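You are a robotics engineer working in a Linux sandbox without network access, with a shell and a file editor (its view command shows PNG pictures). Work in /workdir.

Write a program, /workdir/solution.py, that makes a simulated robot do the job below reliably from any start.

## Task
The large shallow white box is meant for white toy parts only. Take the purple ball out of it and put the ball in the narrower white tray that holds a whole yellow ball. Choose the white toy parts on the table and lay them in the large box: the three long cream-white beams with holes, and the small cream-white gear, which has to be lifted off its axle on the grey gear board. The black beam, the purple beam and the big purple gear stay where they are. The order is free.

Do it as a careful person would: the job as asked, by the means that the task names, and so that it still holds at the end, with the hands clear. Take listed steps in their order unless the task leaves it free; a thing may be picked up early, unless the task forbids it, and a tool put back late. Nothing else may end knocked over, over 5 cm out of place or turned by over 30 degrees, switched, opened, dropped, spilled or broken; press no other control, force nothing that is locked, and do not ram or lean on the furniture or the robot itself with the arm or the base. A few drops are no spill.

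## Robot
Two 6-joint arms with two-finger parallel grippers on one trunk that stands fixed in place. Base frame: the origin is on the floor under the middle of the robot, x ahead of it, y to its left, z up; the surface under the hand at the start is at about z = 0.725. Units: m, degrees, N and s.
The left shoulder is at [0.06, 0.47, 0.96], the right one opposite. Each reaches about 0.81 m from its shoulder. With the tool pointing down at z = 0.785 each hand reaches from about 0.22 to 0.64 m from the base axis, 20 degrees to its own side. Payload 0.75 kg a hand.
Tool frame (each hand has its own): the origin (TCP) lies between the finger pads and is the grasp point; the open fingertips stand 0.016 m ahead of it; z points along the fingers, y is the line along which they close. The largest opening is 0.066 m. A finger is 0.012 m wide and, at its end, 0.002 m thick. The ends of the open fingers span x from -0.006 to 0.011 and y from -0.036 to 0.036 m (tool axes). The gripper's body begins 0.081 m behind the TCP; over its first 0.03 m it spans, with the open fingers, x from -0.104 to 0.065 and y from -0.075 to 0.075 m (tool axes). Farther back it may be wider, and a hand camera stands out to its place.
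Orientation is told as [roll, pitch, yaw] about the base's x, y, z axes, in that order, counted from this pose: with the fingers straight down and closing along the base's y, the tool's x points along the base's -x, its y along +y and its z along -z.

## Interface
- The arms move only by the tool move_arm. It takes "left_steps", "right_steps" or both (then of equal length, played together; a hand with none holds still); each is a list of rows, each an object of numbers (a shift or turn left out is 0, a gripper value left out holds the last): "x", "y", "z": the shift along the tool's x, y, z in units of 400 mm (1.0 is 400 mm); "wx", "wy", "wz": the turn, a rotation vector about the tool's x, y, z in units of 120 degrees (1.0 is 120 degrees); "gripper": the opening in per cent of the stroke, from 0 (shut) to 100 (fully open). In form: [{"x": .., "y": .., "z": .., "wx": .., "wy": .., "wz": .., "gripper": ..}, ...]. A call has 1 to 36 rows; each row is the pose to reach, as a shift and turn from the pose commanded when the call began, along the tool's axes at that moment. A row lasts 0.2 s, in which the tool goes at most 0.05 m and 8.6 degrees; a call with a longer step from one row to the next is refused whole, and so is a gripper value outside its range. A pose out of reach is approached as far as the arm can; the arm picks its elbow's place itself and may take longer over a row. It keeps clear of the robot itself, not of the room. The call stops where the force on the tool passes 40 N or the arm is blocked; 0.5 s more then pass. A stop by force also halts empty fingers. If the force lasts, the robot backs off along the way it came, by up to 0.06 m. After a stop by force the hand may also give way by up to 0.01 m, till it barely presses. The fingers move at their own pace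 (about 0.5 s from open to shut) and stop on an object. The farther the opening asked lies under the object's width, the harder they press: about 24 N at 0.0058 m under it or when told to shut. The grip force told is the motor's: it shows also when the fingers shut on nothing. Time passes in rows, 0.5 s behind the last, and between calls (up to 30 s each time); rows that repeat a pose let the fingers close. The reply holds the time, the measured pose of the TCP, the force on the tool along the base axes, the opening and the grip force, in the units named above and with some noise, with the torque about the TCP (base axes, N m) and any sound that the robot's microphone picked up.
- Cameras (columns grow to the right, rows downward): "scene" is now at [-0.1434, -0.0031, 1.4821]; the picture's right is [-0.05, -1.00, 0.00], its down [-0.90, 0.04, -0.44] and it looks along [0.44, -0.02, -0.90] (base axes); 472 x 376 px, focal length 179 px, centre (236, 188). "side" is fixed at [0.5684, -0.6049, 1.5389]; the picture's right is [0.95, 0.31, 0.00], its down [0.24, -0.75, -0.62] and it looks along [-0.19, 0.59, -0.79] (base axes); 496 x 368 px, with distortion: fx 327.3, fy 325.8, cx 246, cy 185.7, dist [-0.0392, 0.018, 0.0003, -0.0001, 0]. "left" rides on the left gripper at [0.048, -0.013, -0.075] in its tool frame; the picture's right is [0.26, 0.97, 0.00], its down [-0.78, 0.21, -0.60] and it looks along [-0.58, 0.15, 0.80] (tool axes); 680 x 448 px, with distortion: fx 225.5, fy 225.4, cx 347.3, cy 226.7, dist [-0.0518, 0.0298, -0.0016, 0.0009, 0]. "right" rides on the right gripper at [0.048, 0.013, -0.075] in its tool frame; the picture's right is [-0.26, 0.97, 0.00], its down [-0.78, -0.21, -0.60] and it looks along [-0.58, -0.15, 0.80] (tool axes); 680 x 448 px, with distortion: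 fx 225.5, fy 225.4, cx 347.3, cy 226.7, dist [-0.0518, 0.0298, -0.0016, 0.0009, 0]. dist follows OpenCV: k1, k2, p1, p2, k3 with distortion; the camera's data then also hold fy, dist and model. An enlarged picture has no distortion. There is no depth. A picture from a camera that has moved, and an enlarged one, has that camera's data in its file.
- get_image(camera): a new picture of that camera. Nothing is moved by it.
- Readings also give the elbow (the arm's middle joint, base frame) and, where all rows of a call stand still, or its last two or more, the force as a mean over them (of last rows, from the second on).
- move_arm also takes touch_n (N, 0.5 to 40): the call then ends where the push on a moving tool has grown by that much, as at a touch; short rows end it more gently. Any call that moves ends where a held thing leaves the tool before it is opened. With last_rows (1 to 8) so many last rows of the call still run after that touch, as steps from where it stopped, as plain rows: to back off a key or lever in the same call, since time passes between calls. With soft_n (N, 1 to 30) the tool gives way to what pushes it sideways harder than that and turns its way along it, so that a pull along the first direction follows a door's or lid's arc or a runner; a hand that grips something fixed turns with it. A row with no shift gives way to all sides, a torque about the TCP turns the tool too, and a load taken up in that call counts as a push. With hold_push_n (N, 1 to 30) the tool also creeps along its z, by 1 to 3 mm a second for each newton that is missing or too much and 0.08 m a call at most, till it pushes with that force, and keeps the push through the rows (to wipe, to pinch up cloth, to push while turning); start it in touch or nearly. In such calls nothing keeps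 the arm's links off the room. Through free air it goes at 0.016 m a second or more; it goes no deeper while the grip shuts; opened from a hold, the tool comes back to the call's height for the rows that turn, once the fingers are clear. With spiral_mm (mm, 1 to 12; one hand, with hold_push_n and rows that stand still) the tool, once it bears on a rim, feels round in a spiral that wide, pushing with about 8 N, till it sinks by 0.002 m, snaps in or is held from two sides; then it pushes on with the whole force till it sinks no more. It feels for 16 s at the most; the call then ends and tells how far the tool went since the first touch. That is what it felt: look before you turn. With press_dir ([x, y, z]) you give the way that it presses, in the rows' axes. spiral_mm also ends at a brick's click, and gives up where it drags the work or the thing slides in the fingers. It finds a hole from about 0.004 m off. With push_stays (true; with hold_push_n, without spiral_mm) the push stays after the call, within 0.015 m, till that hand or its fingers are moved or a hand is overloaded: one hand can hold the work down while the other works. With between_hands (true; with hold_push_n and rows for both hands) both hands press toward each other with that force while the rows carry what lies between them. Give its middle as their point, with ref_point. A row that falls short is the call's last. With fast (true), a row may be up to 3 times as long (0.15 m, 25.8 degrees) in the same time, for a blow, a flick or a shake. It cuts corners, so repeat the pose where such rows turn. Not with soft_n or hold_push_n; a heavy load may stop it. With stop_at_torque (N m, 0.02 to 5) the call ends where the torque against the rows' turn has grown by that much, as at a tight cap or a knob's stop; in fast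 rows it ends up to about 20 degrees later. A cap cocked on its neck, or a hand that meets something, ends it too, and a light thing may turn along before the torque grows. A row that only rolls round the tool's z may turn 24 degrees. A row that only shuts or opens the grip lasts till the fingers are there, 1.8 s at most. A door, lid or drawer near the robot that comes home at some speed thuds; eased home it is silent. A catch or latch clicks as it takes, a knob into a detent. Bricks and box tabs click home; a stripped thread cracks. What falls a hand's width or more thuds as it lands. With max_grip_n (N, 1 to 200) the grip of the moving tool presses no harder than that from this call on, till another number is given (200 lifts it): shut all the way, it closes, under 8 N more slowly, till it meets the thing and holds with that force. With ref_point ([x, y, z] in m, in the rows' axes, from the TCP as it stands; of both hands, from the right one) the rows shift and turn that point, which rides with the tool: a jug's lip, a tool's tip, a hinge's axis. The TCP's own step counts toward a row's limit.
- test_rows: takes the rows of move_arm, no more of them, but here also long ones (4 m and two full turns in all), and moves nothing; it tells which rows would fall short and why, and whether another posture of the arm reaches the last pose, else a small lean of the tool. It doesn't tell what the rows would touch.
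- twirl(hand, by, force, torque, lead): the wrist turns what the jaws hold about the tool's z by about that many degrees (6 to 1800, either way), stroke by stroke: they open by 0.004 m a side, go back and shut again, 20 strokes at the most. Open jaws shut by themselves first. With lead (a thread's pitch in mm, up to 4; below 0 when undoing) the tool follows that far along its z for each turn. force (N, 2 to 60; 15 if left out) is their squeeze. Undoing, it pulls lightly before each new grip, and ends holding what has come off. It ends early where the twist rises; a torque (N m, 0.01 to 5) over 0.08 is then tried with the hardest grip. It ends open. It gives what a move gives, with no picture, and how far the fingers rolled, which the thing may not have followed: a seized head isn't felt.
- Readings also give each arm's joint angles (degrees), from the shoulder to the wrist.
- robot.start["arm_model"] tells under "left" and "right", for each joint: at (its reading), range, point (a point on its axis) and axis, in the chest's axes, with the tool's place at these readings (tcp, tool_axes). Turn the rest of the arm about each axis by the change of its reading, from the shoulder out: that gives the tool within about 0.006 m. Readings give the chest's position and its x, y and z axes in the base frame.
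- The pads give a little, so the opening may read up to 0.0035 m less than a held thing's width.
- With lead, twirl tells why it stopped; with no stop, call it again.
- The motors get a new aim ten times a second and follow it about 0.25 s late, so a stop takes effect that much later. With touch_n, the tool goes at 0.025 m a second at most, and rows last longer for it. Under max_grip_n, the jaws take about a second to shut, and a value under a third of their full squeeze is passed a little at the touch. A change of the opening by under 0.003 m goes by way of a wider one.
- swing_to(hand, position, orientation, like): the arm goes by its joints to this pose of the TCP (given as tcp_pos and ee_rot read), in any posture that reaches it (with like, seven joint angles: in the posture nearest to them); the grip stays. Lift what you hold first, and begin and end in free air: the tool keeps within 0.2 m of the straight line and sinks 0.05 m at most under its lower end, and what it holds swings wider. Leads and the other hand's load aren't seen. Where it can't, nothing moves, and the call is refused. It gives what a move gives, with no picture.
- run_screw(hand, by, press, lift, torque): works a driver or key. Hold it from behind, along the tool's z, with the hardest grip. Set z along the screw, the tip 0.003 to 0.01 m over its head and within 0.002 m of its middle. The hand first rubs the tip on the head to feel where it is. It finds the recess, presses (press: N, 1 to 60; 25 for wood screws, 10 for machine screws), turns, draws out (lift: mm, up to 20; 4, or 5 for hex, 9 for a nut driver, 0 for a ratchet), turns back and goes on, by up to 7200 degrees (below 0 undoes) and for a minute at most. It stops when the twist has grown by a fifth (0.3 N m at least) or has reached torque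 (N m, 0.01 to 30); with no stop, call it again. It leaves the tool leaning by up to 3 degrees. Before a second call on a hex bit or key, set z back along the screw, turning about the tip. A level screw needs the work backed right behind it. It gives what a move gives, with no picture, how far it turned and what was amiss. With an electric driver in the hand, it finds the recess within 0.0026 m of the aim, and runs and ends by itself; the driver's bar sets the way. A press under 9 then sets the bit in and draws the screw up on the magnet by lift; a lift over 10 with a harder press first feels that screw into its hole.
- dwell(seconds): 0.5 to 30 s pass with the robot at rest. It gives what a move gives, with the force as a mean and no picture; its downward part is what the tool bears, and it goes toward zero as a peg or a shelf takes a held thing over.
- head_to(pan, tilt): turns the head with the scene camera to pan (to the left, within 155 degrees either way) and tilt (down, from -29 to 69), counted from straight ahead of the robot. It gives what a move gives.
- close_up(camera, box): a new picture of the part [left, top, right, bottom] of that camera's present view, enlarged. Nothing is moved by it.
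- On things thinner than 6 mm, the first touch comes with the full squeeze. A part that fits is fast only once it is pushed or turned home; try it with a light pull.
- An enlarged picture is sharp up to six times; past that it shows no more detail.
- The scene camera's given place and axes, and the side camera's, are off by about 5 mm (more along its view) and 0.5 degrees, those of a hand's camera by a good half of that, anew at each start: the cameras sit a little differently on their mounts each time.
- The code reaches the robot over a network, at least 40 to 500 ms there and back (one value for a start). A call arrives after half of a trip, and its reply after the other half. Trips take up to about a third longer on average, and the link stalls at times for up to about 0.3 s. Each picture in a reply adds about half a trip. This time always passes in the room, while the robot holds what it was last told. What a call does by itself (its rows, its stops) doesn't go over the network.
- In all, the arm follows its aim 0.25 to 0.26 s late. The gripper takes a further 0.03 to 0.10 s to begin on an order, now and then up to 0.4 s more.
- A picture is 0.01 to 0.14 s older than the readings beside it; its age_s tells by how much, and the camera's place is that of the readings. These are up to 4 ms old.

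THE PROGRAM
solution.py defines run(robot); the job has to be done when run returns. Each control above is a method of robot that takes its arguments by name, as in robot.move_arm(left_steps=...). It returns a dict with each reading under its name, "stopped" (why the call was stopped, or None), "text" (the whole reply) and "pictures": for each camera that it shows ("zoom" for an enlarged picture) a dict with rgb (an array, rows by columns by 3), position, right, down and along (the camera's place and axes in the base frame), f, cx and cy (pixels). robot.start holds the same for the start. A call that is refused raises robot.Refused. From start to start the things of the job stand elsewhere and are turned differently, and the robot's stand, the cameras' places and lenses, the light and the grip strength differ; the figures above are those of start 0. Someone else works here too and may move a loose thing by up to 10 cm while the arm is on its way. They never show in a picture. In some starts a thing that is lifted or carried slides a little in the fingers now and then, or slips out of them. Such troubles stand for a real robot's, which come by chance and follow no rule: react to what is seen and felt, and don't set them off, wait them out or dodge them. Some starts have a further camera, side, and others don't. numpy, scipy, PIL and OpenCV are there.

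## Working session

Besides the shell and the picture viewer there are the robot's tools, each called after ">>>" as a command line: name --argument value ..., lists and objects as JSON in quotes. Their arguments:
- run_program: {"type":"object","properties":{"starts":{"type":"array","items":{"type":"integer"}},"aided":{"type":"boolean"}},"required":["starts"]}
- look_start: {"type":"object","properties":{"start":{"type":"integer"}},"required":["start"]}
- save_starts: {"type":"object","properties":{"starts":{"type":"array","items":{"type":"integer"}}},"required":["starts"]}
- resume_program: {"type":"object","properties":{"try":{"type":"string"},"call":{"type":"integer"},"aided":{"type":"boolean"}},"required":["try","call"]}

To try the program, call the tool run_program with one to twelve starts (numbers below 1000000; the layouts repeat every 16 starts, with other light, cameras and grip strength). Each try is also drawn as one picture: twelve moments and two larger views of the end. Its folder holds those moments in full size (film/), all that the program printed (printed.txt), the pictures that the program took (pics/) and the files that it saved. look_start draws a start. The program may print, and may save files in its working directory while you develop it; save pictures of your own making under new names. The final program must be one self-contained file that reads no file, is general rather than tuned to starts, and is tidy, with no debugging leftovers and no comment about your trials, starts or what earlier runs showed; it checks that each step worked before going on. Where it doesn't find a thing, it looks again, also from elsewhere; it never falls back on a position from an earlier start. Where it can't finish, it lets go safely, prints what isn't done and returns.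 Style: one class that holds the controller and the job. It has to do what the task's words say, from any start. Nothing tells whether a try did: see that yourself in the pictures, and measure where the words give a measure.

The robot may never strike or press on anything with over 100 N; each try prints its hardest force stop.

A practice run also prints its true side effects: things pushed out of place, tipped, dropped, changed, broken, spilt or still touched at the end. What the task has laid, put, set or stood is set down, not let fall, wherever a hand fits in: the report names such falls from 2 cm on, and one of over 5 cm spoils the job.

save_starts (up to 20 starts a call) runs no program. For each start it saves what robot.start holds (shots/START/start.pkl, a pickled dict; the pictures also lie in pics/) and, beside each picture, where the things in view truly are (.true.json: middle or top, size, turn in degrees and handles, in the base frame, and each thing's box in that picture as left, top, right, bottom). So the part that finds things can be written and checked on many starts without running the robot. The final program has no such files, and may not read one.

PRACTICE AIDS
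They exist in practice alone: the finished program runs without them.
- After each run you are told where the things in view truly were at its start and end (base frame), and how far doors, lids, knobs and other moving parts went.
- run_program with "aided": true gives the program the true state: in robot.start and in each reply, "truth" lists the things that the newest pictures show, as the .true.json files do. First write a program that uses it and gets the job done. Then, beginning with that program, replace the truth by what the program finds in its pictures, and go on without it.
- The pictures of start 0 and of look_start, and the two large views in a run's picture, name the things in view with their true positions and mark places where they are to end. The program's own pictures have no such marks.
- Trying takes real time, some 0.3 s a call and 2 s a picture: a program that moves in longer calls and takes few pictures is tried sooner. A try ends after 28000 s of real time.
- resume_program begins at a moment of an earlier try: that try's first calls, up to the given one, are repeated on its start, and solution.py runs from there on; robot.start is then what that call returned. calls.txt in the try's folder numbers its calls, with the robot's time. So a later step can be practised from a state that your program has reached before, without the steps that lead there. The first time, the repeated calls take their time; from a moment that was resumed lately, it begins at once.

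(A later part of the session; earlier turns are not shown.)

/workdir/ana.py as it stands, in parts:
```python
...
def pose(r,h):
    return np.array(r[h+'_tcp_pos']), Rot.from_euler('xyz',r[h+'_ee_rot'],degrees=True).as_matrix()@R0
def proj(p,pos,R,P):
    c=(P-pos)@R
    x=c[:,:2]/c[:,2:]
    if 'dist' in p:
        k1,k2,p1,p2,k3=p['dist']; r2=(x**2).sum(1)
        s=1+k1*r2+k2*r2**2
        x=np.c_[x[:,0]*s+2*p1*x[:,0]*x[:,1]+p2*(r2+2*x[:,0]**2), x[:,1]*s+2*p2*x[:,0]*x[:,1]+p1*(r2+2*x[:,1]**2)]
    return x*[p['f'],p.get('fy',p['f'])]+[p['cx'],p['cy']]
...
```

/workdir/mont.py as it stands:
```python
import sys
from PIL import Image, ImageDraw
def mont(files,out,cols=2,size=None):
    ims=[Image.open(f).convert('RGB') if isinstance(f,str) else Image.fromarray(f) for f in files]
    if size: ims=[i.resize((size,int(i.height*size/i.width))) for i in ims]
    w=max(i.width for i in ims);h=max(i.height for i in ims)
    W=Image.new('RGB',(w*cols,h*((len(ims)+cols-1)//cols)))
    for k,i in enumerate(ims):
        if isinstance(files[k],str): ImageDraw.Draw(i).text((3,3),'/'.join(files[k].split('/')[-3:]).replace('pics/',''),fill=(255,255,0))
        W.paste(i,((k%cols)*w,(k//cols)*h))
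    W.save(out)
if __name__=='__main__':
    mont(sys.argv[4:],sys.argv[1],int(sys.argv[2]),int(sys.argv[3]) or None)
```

View /workdir/v/a.png

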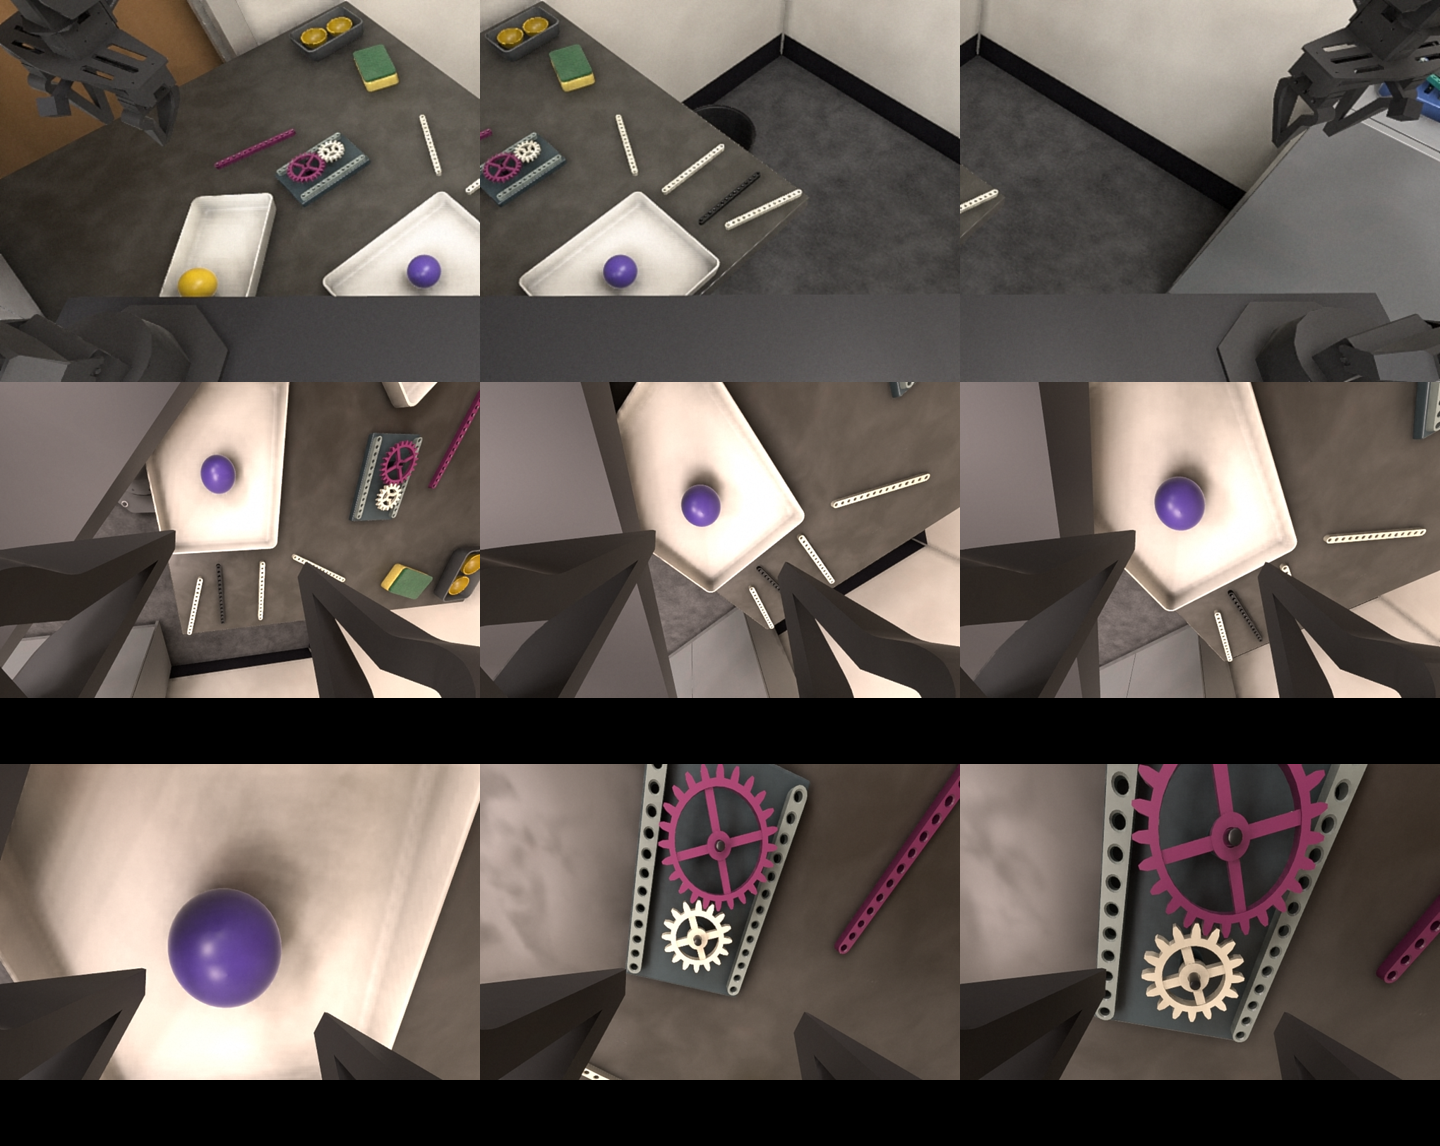

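>>> run_program --starts '[17,19,21,24,27,29]' --aided true

```text
start 17: the program ran to its end; ended at 110 s after 67 calls; force stops 0; side effects: none; picture: runs/006_start17/film.png
truly, at the start (base frame, m): plastic ball middle [0.398, -0.12, 0.755], turned -90.0 degrees; white ball tray top [0.613, 0.081, 0.728], turned -88.0 degrees; long kit beam middle [0.268, -0.267, 0.729], turned 92.0 degrees; white empty parts tray top [0.398, -0.12, 0.728], turned -90.0 degrees; long kit beam middle [0.639, -0.307, 0.729], turned 124.0 degrees; long kit beam middle [0.504, -0.364, 0.729], turned -100.0 degrees; small gear middle [0.64, -0.155, 0.758], turned -90.0 degrees; long kit beam middle [0.388, -0.35, 0.729], turned -90.0 degrees; empty parts tray middle [0.398, -0.12, 0.74], turned -90.0 degrees
truly, at the end (base frame, m): plastic ball middle [0.398, -0.12, 0.755], turned -90.0 degrees; white ball tray top [0.613, 0.081, 0.728], turned -88.0 degrees; long kit beam middle [0.268, -0.267, 0.729], turned 92.0 degrees; white empty parts tray top [0.398, -0.12, 0.728], turned -90.0 degrees; long kit beam middle [0.639, -0.307, 0.729], turned 124.0 degrees; long kit beam middle [0.504, -0.364, 0.729], turned -100.0 degrees; small gear middle [0.64, -0.155, 0.758], turned -90.0 degrees; printer front flap middle [0.57, 0.525, 0.935], turned to -0.0 degrees (shut 0.0, open 88.0); long kit beam middle [0.388, -0.35, 0.729], turned -90.0 degrees; funnel middle [0.37, 0.59, 0.787], turned -90.0 degrees; print key middle [0.674, 0.377, 1.151], slid to -0.0 (shut 0.0, open 0.002); stop key middle [0.676, 0.344, 1.151], slid to -0.0 (shut 0.0, open 0.002)
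truly, parts that move: printer front flap turns from 0 (shut) to 88 (open) degrees: -0 at the start, -0 to -0 on the way, -0 at the end; print key slides from 0 (shut) to 2 (open) mm: -0 at the start, -0 to -0 on the way, -0 at the end; stop key slides from 0 (shut) to 2 (open) mm: -0 at the start, -0 to -0 on the way, -0 at the end; printer power switch turns from 0 (shut) to 24 (open) degrees: 24 at the start, 24 to 24 on the way, 24 at the end

start 19: the program ran to its end; ended at 113 s after 67 calls; force stops 0; side effects: none; picture: runs/006_start19/film.png
truly, at the start (base frame, m): plastic ball middle [0.38, -0.164, 0.755], turned -90.0 degrees; white ball tray top [0.562, 0.063, 0.728], turned -91.0 degrees; long kit beam middle [0.254, -0.392, 0.729], turned -62.0 degrees; white empty parts tray top [0.38, -0.164, 0.728], turned -90.0 degrees; long kit beam middle [0.6, -0.333, 0.729], turned -75.0 degrees; long kit beam middle [0.561, -0.436, 0.729], turned -175.0 degrees; small gear middle [0.59, -0.155, 0.758], turned -90.0 degrees; long kit beam middle [0.37, -0.394, 0.729], turned -90.0 degrees; empty parts tray middle [0.38, -0.164, 0.74], turned -90.0 degrees; ball tray middle [0.562, 0.063, 0.742], turned -91.0 degrees; plastic ball middle [0.579, 0.125, 0.755], turned -89.0 degrees; big gear middle [0.59, -0.105, 0.758], turned -90.0 degrees; gear board middle [0.59, -0.13, 0.747], turned -90.0 degrees; sponge middle [0.73, -0.35, 0.741]; printer power switch middle [0.52, 0.341, 0.791], turned to 24.0 degrees (shut 0.0, open 24.0)
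truly, at the end (base frame, m): plastic ball middle [0.38, -0.164, 0.755], turned -90.0 degrees; white ball tray top [0.562, 0.063, 0.728], turned -91.0 degrees; long kit beam middle [0.254, -0.392, 0.729], turned -62.0 degrees; white empty parts tray top [0.38, -0.164, 0.728], turned -90.0 degrees; long kit beam middle [0.6, -0.333, 0.729], turned -75.0 degrees; long kit beam middle [0.561, -0.436, 0.729], turned -175.0 degrees; small gear middle [0.59, -0.155, 0.758], turned -90.0 degrees; printer front flap middle [0.52, 0.525, 0.935], turned to -0.0 degrees (shut 0.0, open 88.0); long kit beam middle [0.37, -0.394, 0.729], turned -90.0 degrees; funnel middle [0.32, 0.59, 0.787], turned -90.0 degrees; empty parts tray middle [0.38, -0.164, 0.74], turned -90.0 degrees
truly, parts that move: printer power switch turns from 0 (shut) to 24 (open) degrees: 24 at the start, 24 to 24 on the way, 24 at the end; printer front flap turns from 0 (shut) to 88 (open) degrees: -0 at the start, -0 to -0 on the way, -0 at the end; print key slides from 0 (shut) to 2 (open) mm: -0 at the start, -0 to -0 on the way, -0 at the end; stop key slides from 0 (shut) to 2 (open) mm: -0 at the start, -0 to -0 on the way, -0 at the end

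start 21: the program ran to its end; ended at 93 s after 63 calls; force stops 0; side effects: none; picture: runs/006_start21/film.png
truly, at the start (base frame, m): plastic ball middle [0.417, -0.07, 0.755], turned -90.0 degrees; white ball tray top [0.611, 0.188, 0.728], turned 13.0 degrees; long kit beam middle [0.231, -0.272, 0.729], turned 53.0 degrees; white empty parts tray top [0.417, -0.07, 0.728], turned -90.0 degrees; long kit beam middle [0.613, -0.317, 0.729], turned -100.0 degrees; long kit beam middle [0.557, -0.257, 0.729], turned -85.0 degrees; small gear middle [0.59, -0.105, 0.758], turned -90.0 degrees; empty parts tray middle [0.417, -0.07, 0.74], turned -90.0 degrees; long kit beam middle [0.407, -0.3, 0.729], turned -90.0 degrees; plastic ball middle [0.546, 0.189, 0.755], turned 15.0 degrees; big gear middle [0.59, -0.055, 0.758], turned -90.0 degrees; gear board middle [0.59, -0.08, 0.747], turned -90.0 degrees; ball tray middle [0.611, 0.188, 0.742], turned 13.0 degrees; printer power switch middle [0.52, 0.391, 0.791], turned to 24.0 degrees (shut 0.0, open 24.0); long kit beam middle [0.72, -0.02, 0.729], turned -100.0 degrees
truly, at the end (base frame, m): plastic ball middle [0.417, -0.07, 0.755], turned -90.0 degrees; white ball tray top [0.611, 0.188, 0.728], turned 13.0 degrees; long kit beam middle [0.231, -0.272, 0.729], turned 53.0 degrees; white empty parts tray top [0.417, -0.07, 0.728], turned -90.0 degrees; long kit beam middle [0.613, -0.317, 0.729], turned -100.0 degrees; long kit beam middle [0.557, -0.257, 0.729], turned -85.0 degrees; small gear middle [0.59, -0.105, 0.758], turned -90.0 degrees; printer front flap middle [0.52, 0.575, 0.935], turned to -0.0 degrees (shut 0.0, open 88.0); stop key middle [0.626, 0.394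, 1.151], slid to -0.0 (shut 0.0, open 0.002); long kit beam middle [0.407, -0.3, 0.729], turned -90.0 degrees; funnel middle [0.32, 0.64, 0.787], turned -90.0 degrees
truly, parts that move: printer power switch turns from 0 (shut) to 24 (open) degrees: 24 at the start, 24 to 24 on the way, 24 at the end; printer front flap turns from 0 (shut) to 88 (open) degrees: -0 at the start, -0 to -0 on the way, -0 at the end; stop key slides from 0 (shut) to 2 (open) mm: -0 at the start, -0 to -0 on the way, -0 at the end

start 24: the program ran to its end; ended at 103 s after 63 calls; force stops 0; side effects: none; picture: runs/006_start24/film.png
truly, at the start (base frame, m): plastic ball middle [0.257, 0.158, 0.755], turned -45.0 degrees; white ball tray top [0.277, 0.501, 0.728], turned -4.0 degrees; long kit beam middle [0.38, -0.061, 0.729], turned -61.0 degrees; white empty parts tray top [0.257, 0.158, 0.728], turned -45.0 degrees; long kit beam middle [0.619, 0.202, 0.729], turned 90.0 degrees; long kit beam middle [0.477, 0.053, 0.729], turned -45.0 degrees; small gear middle [0.492, 0.343, 0.758], turned -45.0 degrees; big gear middle [0.456, 0.379, 0.758], turned -45.0 degrees; gear board middle [0.474, 0.361, 0.747], turned -45.0 degrees; ball tray middle [0.277, 0.501, 0.742], turned -4.0 degrees; plastic ball middle [0.216, 0.521, 0.755], turned -2.0 degrees; long kit beam middle [0.413, -0.011, 0.729], turned -45.0 degrees; long kit beam middle [0.523, 0.495, 0.729], turned -55.0 degrees; empty parts tray middle [0.257, 0.158, 0.74], turned -45.0 degrees; stop key middle [0.164, 0.721, 1.151], slid to -0.0 (shut 0.0, open 0.002); print key middle [0.139, 0.743, 1.151], slid to -0.0 (shut 0.0, open 0.002)
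truly, at the end (base frame, m): plastic ball middle [0.257, 0.158, 0.755], turned -45.0 degrees; white ball tray top [0.277, 0.501, 0.728], turned -4.0 degrees; long kit beam middle [0.38, -0.061, 0.729], turned -61.0 degrees; white empty parts tray top [0.257, 0.158, 0.728], turned -45.0 degrees; long kit beam middle [0.619, 0.202, 0.729], turned 90.0 degrees; long kit beam middle [0.477, 0.053, 0.729], turned -45.0 degrees; small gear middle [0.492, 0.343, 0.758], turned -45.0 degrees; stop key middle [0.164, 0.721, 1.151], slid to -0.0 (shut 0.0, open 0.002); plastic ball middle [0.216, 0.521, 0.755], turned -2.0 degrees; ball tray middle [0.277, 0.501, 0.742], turned -4.0 degrees; print key middle [0.139, 0.743, 1.151], slid to -0.0 (shut 0.0, open 0.002); big gear middle [0.456, 0.379, 0.758], turned -45.0 degrees; gear board middle [0.474, 0.361, 0.747], turned -45.0 degrees; empty parts tray middle [0.257, 0.158, 0.74], turned -45.0 degrees
truly, parts that move: stop key slides from 0 (shut) to 2 (open) mm: -0 at the start, -0 to -0 on the way, -0 at the end; print key slides from 0 (shut) to 2 (open) mm: -0 at the start, -0 to -0 on the way, -0 at the end

start 27: the program ran to its end; ended at 128 s after 67 calls; force stops 0; side effects: none; picture: runs/006_start27/film.png
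truly, at the start (base frame, m): plastic ball middle [0.301, 0.13, 0.755], turned -90.0 degrees; white ball tray top [0.48, 0.393, 0.728], turned 170.0 degrees; long kit beam middle [0.224, -0.137, 0.729], turned -60.0 degrees; white empty parts tray top [0.301, 0.13, 0.728], turned -90.0 degrees; long kit beam middle [0.48, -0.073, 0.729], turned 0.0 degrees; long kit beam middle [0.468, -0.133, 0.729], turned -7.0 degrees; small gear middle [0.59, 0.095, 0.758], turned -90.0 degrees; long kit beam middle [0.291, -0.1, 0.729], turned -90.0 degrees; empty parts tray middle [0.301, 0.13, 0.74], turned -90.0 degrees; big gear middle [0.59, 0.145, 0.758], turned -90.0 degrees; plastic ball middle [0.539, 0.367, 0.755], turned 172.0 degrees; ball tray middle [0.48, 0.393, 0.742], turned 170.0 degrees; gear board middle [0.59, 0.12, 0.747], turned -90.0 degrees; long kit beam middle [0.72, 0.18, 0.729], turned -100.0 degrees; sponge middle [0.73, -0.1, 0.741]
truly, at the end (base frame, m): plastic ball middle [0.301, 0.13, 0.755], turned -90.0 degrees; white ball tray top [0.48, 0.393, 0.728], turned 170.0 degrees; long kit beam middle [0.224, -0.137, 0.729], turned -60.0 degrees; white empty parts tray top [0.301, 0.13, 0.728], turned -90.0 degrees; long kit beam middle [0.48, -0.073, 0.729], turned 0.0 degrees; long kit beam middle [0.468, -0.133, 0.729], turned -7.0 degrees; small gear middle [0.59, 0.095, 0.758], turned -90.0 degrees; ball tray middle [0.48, 0.393, 0.742], turned 170.0 degrees; stop key middle [0.626, 0.594, 1.151], slid to -0.0 (shut 0.0, open 0.002); print key middle [0.624, 0.627, 1.151], slid to -0.0 (shut 0.0, open 0.002); plastic ball middle [0.539, 0.367, 0.755], turned 172.0 degrees; printer power switch middle [0.521, 0.591, 0.791], turned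 to 24.0 degrees (shut 0.0, open 24.0)
truly, parts that move: stop key slides from 0 (shut) to 2 (open) mm: -0 at the start, -0 to -0 on the way, -0 at the end; printer power switch turns from 0 (shut) to 24 (open) degrees: 24 at the start, 24 to 24 on the way, 24 at the end; print key slides from 0 (shut) to 2 (open) mm: -0 at the start, -0 to -0 on the way, -0 at the end

start 29: the program ran to its end; ended at 120 s after 67 calls; force stops 0; side effects: none; picture: runs/006_start29/film.png
truly, at the start (base frame, m): plastic ball middle [0.38, -0.042, 0.755], turned -90.0 degrees; white ball tray top [0.542, 0.264, 0.728], turned -7.0 degrees; long kit beam middle [0.309, -0.261, 0.729], turned 68.0 degrees; white empty parts tray top [0.38, -0.042, 0.728], turned -90.0 degrees; long kit beam middle [0.584, -0.189, 0.729], turned 5.0 degrees; long kit beam middle [0.49, -0.247, 0.729], turned -175.0 degrees; small gear middle [0.59, -0.105, 0.758], turned -90.0 degrees; long kit beam middle [0.37, -0.272, 0.729], turned -90.0 degrees; empty parts tray middle [0.38, -0.042, 0.74], turned -90.0 degrees; plastic ball middle [0.482, 0.288, 0.755], turned -5.0 degrees; big gear middle [0.59, -0.055, 0.758], turned -90.0 degrees; gear board middle [0.59, -0.08, 0.747], turned -90.0 degrees; ball tray middle [0.542, 0.264, 0.742], turned -7.0 degrees; sponge middle [0.73, -0.3, 0.741]; long kit beam middle [0.72, -0.02, 0.729], turned -100.0 degrees
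truly, at the end (base frame, m): plastic ball middle [0.38, -0.042, 0.755], turned -90.0 degrees; white ball tray top [0.542, 0.264, 0.728], turned -7.0 degrees; long kit beam middle [0.309, -0.261, 0.729], turned 68.0 degrees; white empty parts tray top [0.38, -0.042, 0.728], turned -90.0 degrees; long kit beam middle [0.584, -0.189, 0.729], turned 5.0 degrees; long kit beam middle [0.49, -0.247, 0.729], turned -175.0 degrees; small gear middle [0.59, -0.105, 0.758], turned -90.0 degrees; printer front flap middle [0.52, 0.575, 0.935], turned to -0.0 degrees (shut 0.0, open 88.0); print key middle [0.624, 0.427, 1.151], slid to -0.0 (shut 0.0, open 0.002); stop key middle [0.626, 0.394, 1.151], slid to -0.0 (shut 0.0, open 0.002); long kit beam middle [0.37, -0.272, 0.729], turned -90.0 degrees; funnel middle [0.32, 0.64, 0.787], turned -90.0 degrees; plastic ball middle [0.482, 0.288, 0.755], turned -5.0 degrees
truly, parts that move: printer front flap turns from 0 (shut) to 88 (open) degrees: -0 at the start, -0 to -0 on the way, -0 at the end; print key slides from 0 (shut) to 2 (open) mm: -0 at the start, -0 to -0 on the way, -0 at the end; stop key slides from 0 (shut) to 2 (open) mm: -0 at the start, -0 to -0 on the way, -0 at the end; printer power switch turns from 0 (shut) to 24 (open) degrees: 24 at the start, 24 to 24 on the way, 24 at the end
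```

```bash
cd /workdir; cat > ana4.py <<'E'
import numpy as np,pickle,cv2,glob
from ana import *
from mont import mont
np.set_printoptions(suppress=True,linewidth=200,precision=4)
# platform edge from the head camera, as x at z=0.833
for f in sorted(glob.glob('runs/00[56]*/log.pkl')):
    T,log=pickle.load(open(f,'rb'))
    v=log[1][1]; g=v['rgb'].astype(float).mean(2)
    pr=np.abs(np.diff(g,axis=0)).mean(1); r=240+np.argmax(pr[240:340])+.5
    d=v['axes']@np.r_[(np.array([300,r])-v['centre'])/v['f'],1]
    print(f,v['f'],r,[(v['place']+d*(z-v['place'][2])/d[2])[0].round(4) for z in (.80,.833,.86)])
ims=[]
for s in (1,3,4,6):
    d=pickle.load(open(f'shots/{s}/start.pkl','rb')); p=d['pictures']['side']
    im=cv2.resize(p['rgb'],None,fx=1.6,fy=1.6,interpolation=cv2.INTER_CUBIC); R=np.c_[p['right'],p['down'],p['along']]
    for z,x,c in ((.833,.172,(255,0,0)),(.793,.172,(0,255,0))):
        P=np.array([[x,y,z] for y in np.arange(-.6,.61,.05)]); ok=((P-p['position'])@R)[:,2]>.3
        for u in proj(p,p['position'],R,P[ok]): cv2.circle(im,tuple(((u+.5)*1.6-.5).round().astype(int).tolist()),2,c,-1)
    ims.append(im)
mont(ims,'v/a.png',2)
st,log=pickle.load(open('runs/003_start0/log.pkl','rb'))
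h,p,R,r,z=[l for l in log if l[0]=='right_fingers'][0]
tp,tR=pose(r,'right'); pic=z['pictures']['zoom']
print(tR.T@(pic['position']-tp), tR.T@np.c_[pic['right'],pic['down'],pic['along']])
E
python3 ana4.py
```

```text
runs/005_start16/log.pkl 535.8 314.5 [np.float64(0.1594), np.float64(0.1455), np.float64(0.1341)]
runs/005_start20/log.pkl 535.6 290.5 [np.float64(0.1976), np.float64(0.1819), np.float64(0.169)]
runs/006_start17/log.pkl 535.6 288.5 [np.float64(0.201), np.float64(0.1851), np.float64(0.1721)]
runs/006_start19/log.pkl 536.7 290.5 [np.float64(0.1956), np.float64(0.18), np.float64(0.1672)]
runs/006_start21/log.pkl 536.6 289.5 [np.float64(0.1972), np.float64(0.1815), np.float64(0.1686)]
runs/006_start24/log.pkl 535.2 290.5 [np.float64(0.1954), np.float64(0.1798), np.float64(0.167)]
runs/006_start27/log.pkl 536.9 306.5 [np.float64(0.1707), np.float64(0.1562), np.float64(0.1444)]
runs/006_start29/log.pkl 537.4 290.5 [np.float64(0.1976), np.float64(0.1819), np.float64(0.169)]
[ 0.0472  0.0122 -0.0746] [[-0.2563 -0.7751 -0.5774]
 [ 0.9666 -0.2055 -0.1532]
 [ 0.0001 -0.5975  0.8019]]
```

View /workdir/v/a.png

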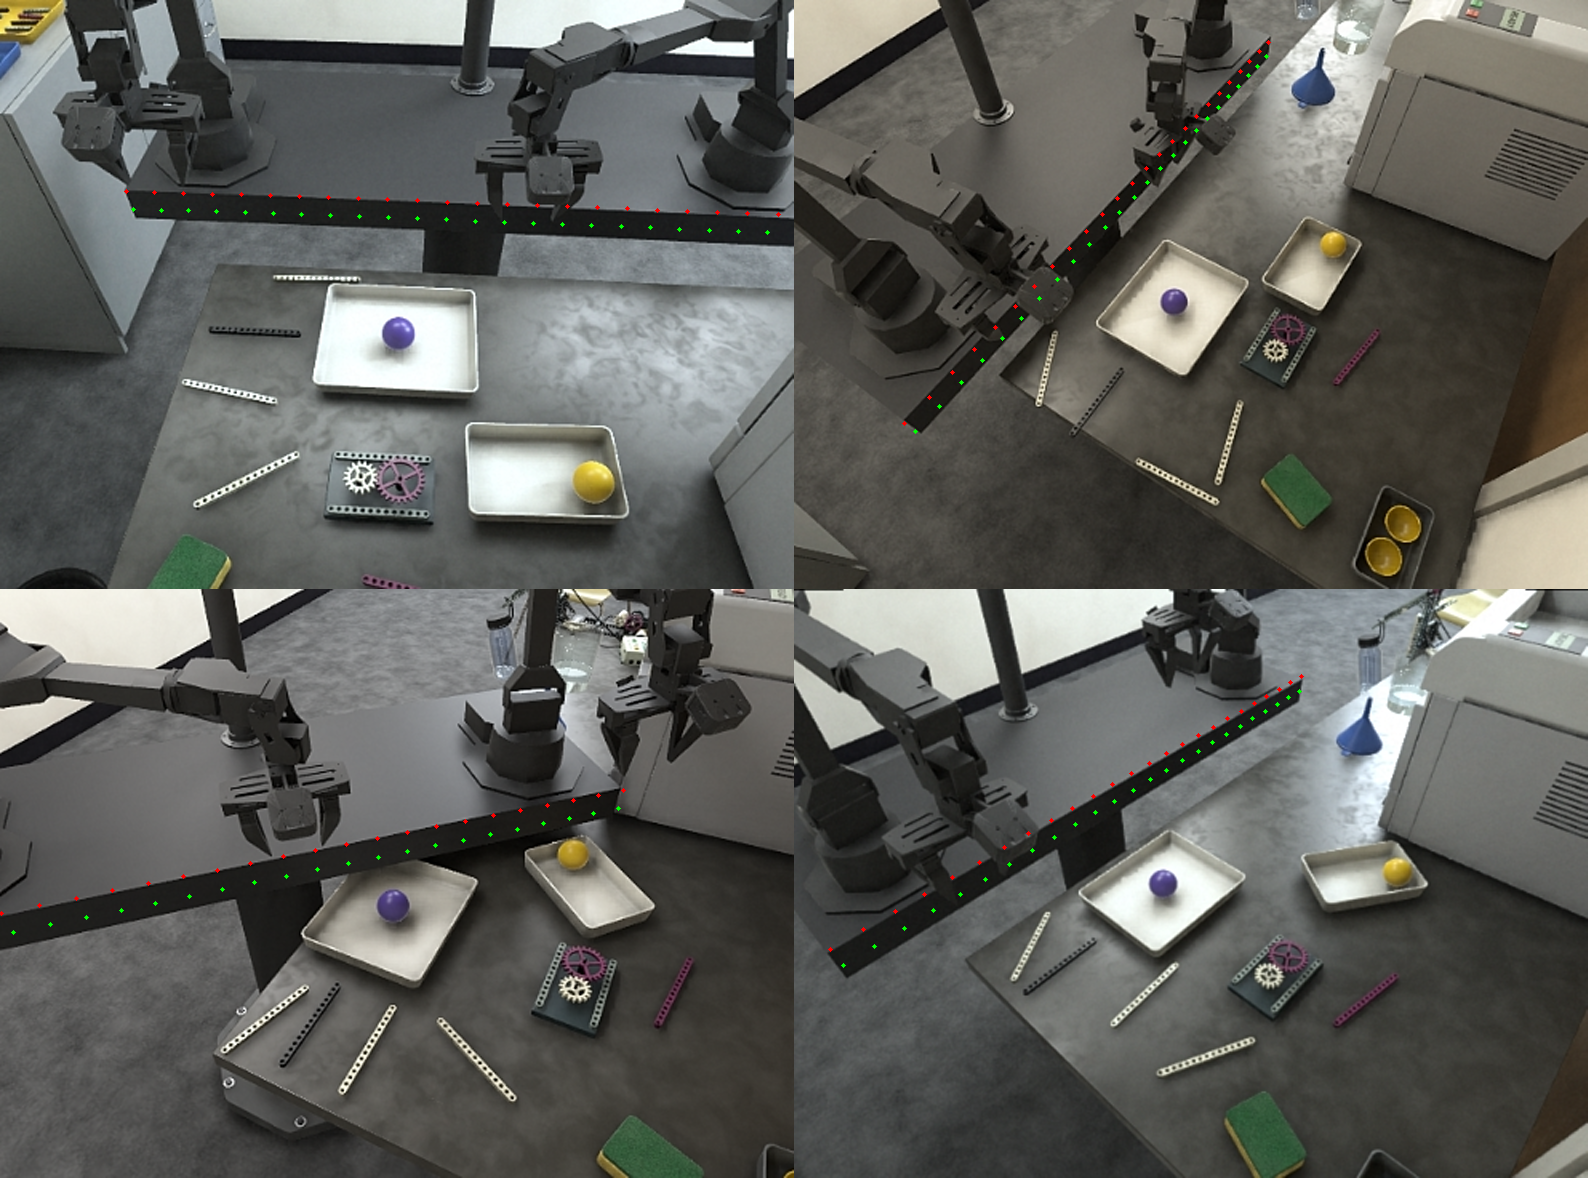

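```bash
cd /workdir; cat > ana4.py <<'E'
import numpy as np,pickle,cv2,glob,itertools
from ana import *
from mont import mont
def parts(w,sg):
    P=[]
    for s in (1,-1):
        P.append(np.array([[x*hw,s*(w/2+y*t),z] for z,hw,t in ((.016,.006,.002),(-.03,.013,.022),(-.05,.016,.036),(-.081,.018,.04)) for x in(-1,1) for y in (0,1)]))
    B=lambda a,b,c:np.array(list(itertools.product(a,b,c)))
    P.append(B((-.025,.025),(-.075,.075),(-.081,-.125)))
    P.append(B((.04,.066),(sg*.013-.013,sg*.013+.013),(-.068,-.1)))
    P.append(B((-.125,-.07),(-.03,.03),(-.09,-.15)))
    return P
def draw(pic,r,h,k,own=False,crop=None):
    im=cv2.resize((255*(pic['rgb']/255.)**.55).astype(np.uint8),None,fx=k,fy=k,interpolation=cv2.INTER_CUBIC)
    R=np.c_[pic['right'],pic['down'],pic['along']]
    tp,tR=pose(r,h)
    for P in parts(r[h+'_width'],1 if h=='right' else -1)[:2 if own else 9]:
        if own: P=P[:12]
        u=(proj(pic,pic['position'],R,tp+P@tR.T)+.5)*k-.5
        cv2.polylines(im,[cv2.convexHull(u.round().astype(np.int32))],True,(255,0,0),1)
    if crop:
        u=((proj(pic,pic['position'],R,(tp-.07*tR[:,2])[None])+.5)*k).astype(int)[0]
        im=im[max(0,u[1]-crop):u[1]+crop,max(0,u[0]-crop):u[0]+crop]
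    return np.ascontiguousarray(im)
ims=[]
for s,h in ((3,'left'),(6,'left'),(3,'right'),(7,'left')):
    d=pickle.load(open(f'shots/{s}/start.pkl','rb')); ims.append(draw(d['pictures']['side'],d,h,3.5,crop=230))
d=pickle.load(open(f'shots/4/start.pkl','rb')); ims.append(draw(d['pictures']['left'],d,'left',.68,True))
st,log=pickle.load(open('runs/003_start0/log.pkl','rb'))
h,p,R,r,z=[l for l in log if l[0]=='right_fingers'][0]
ims.append(draw(z['pictures']['zoom'],r,'right',.68,True))
mont(ims,'v/a.png',3)
E
python3 ana4.py
```

```text
(no output)
```

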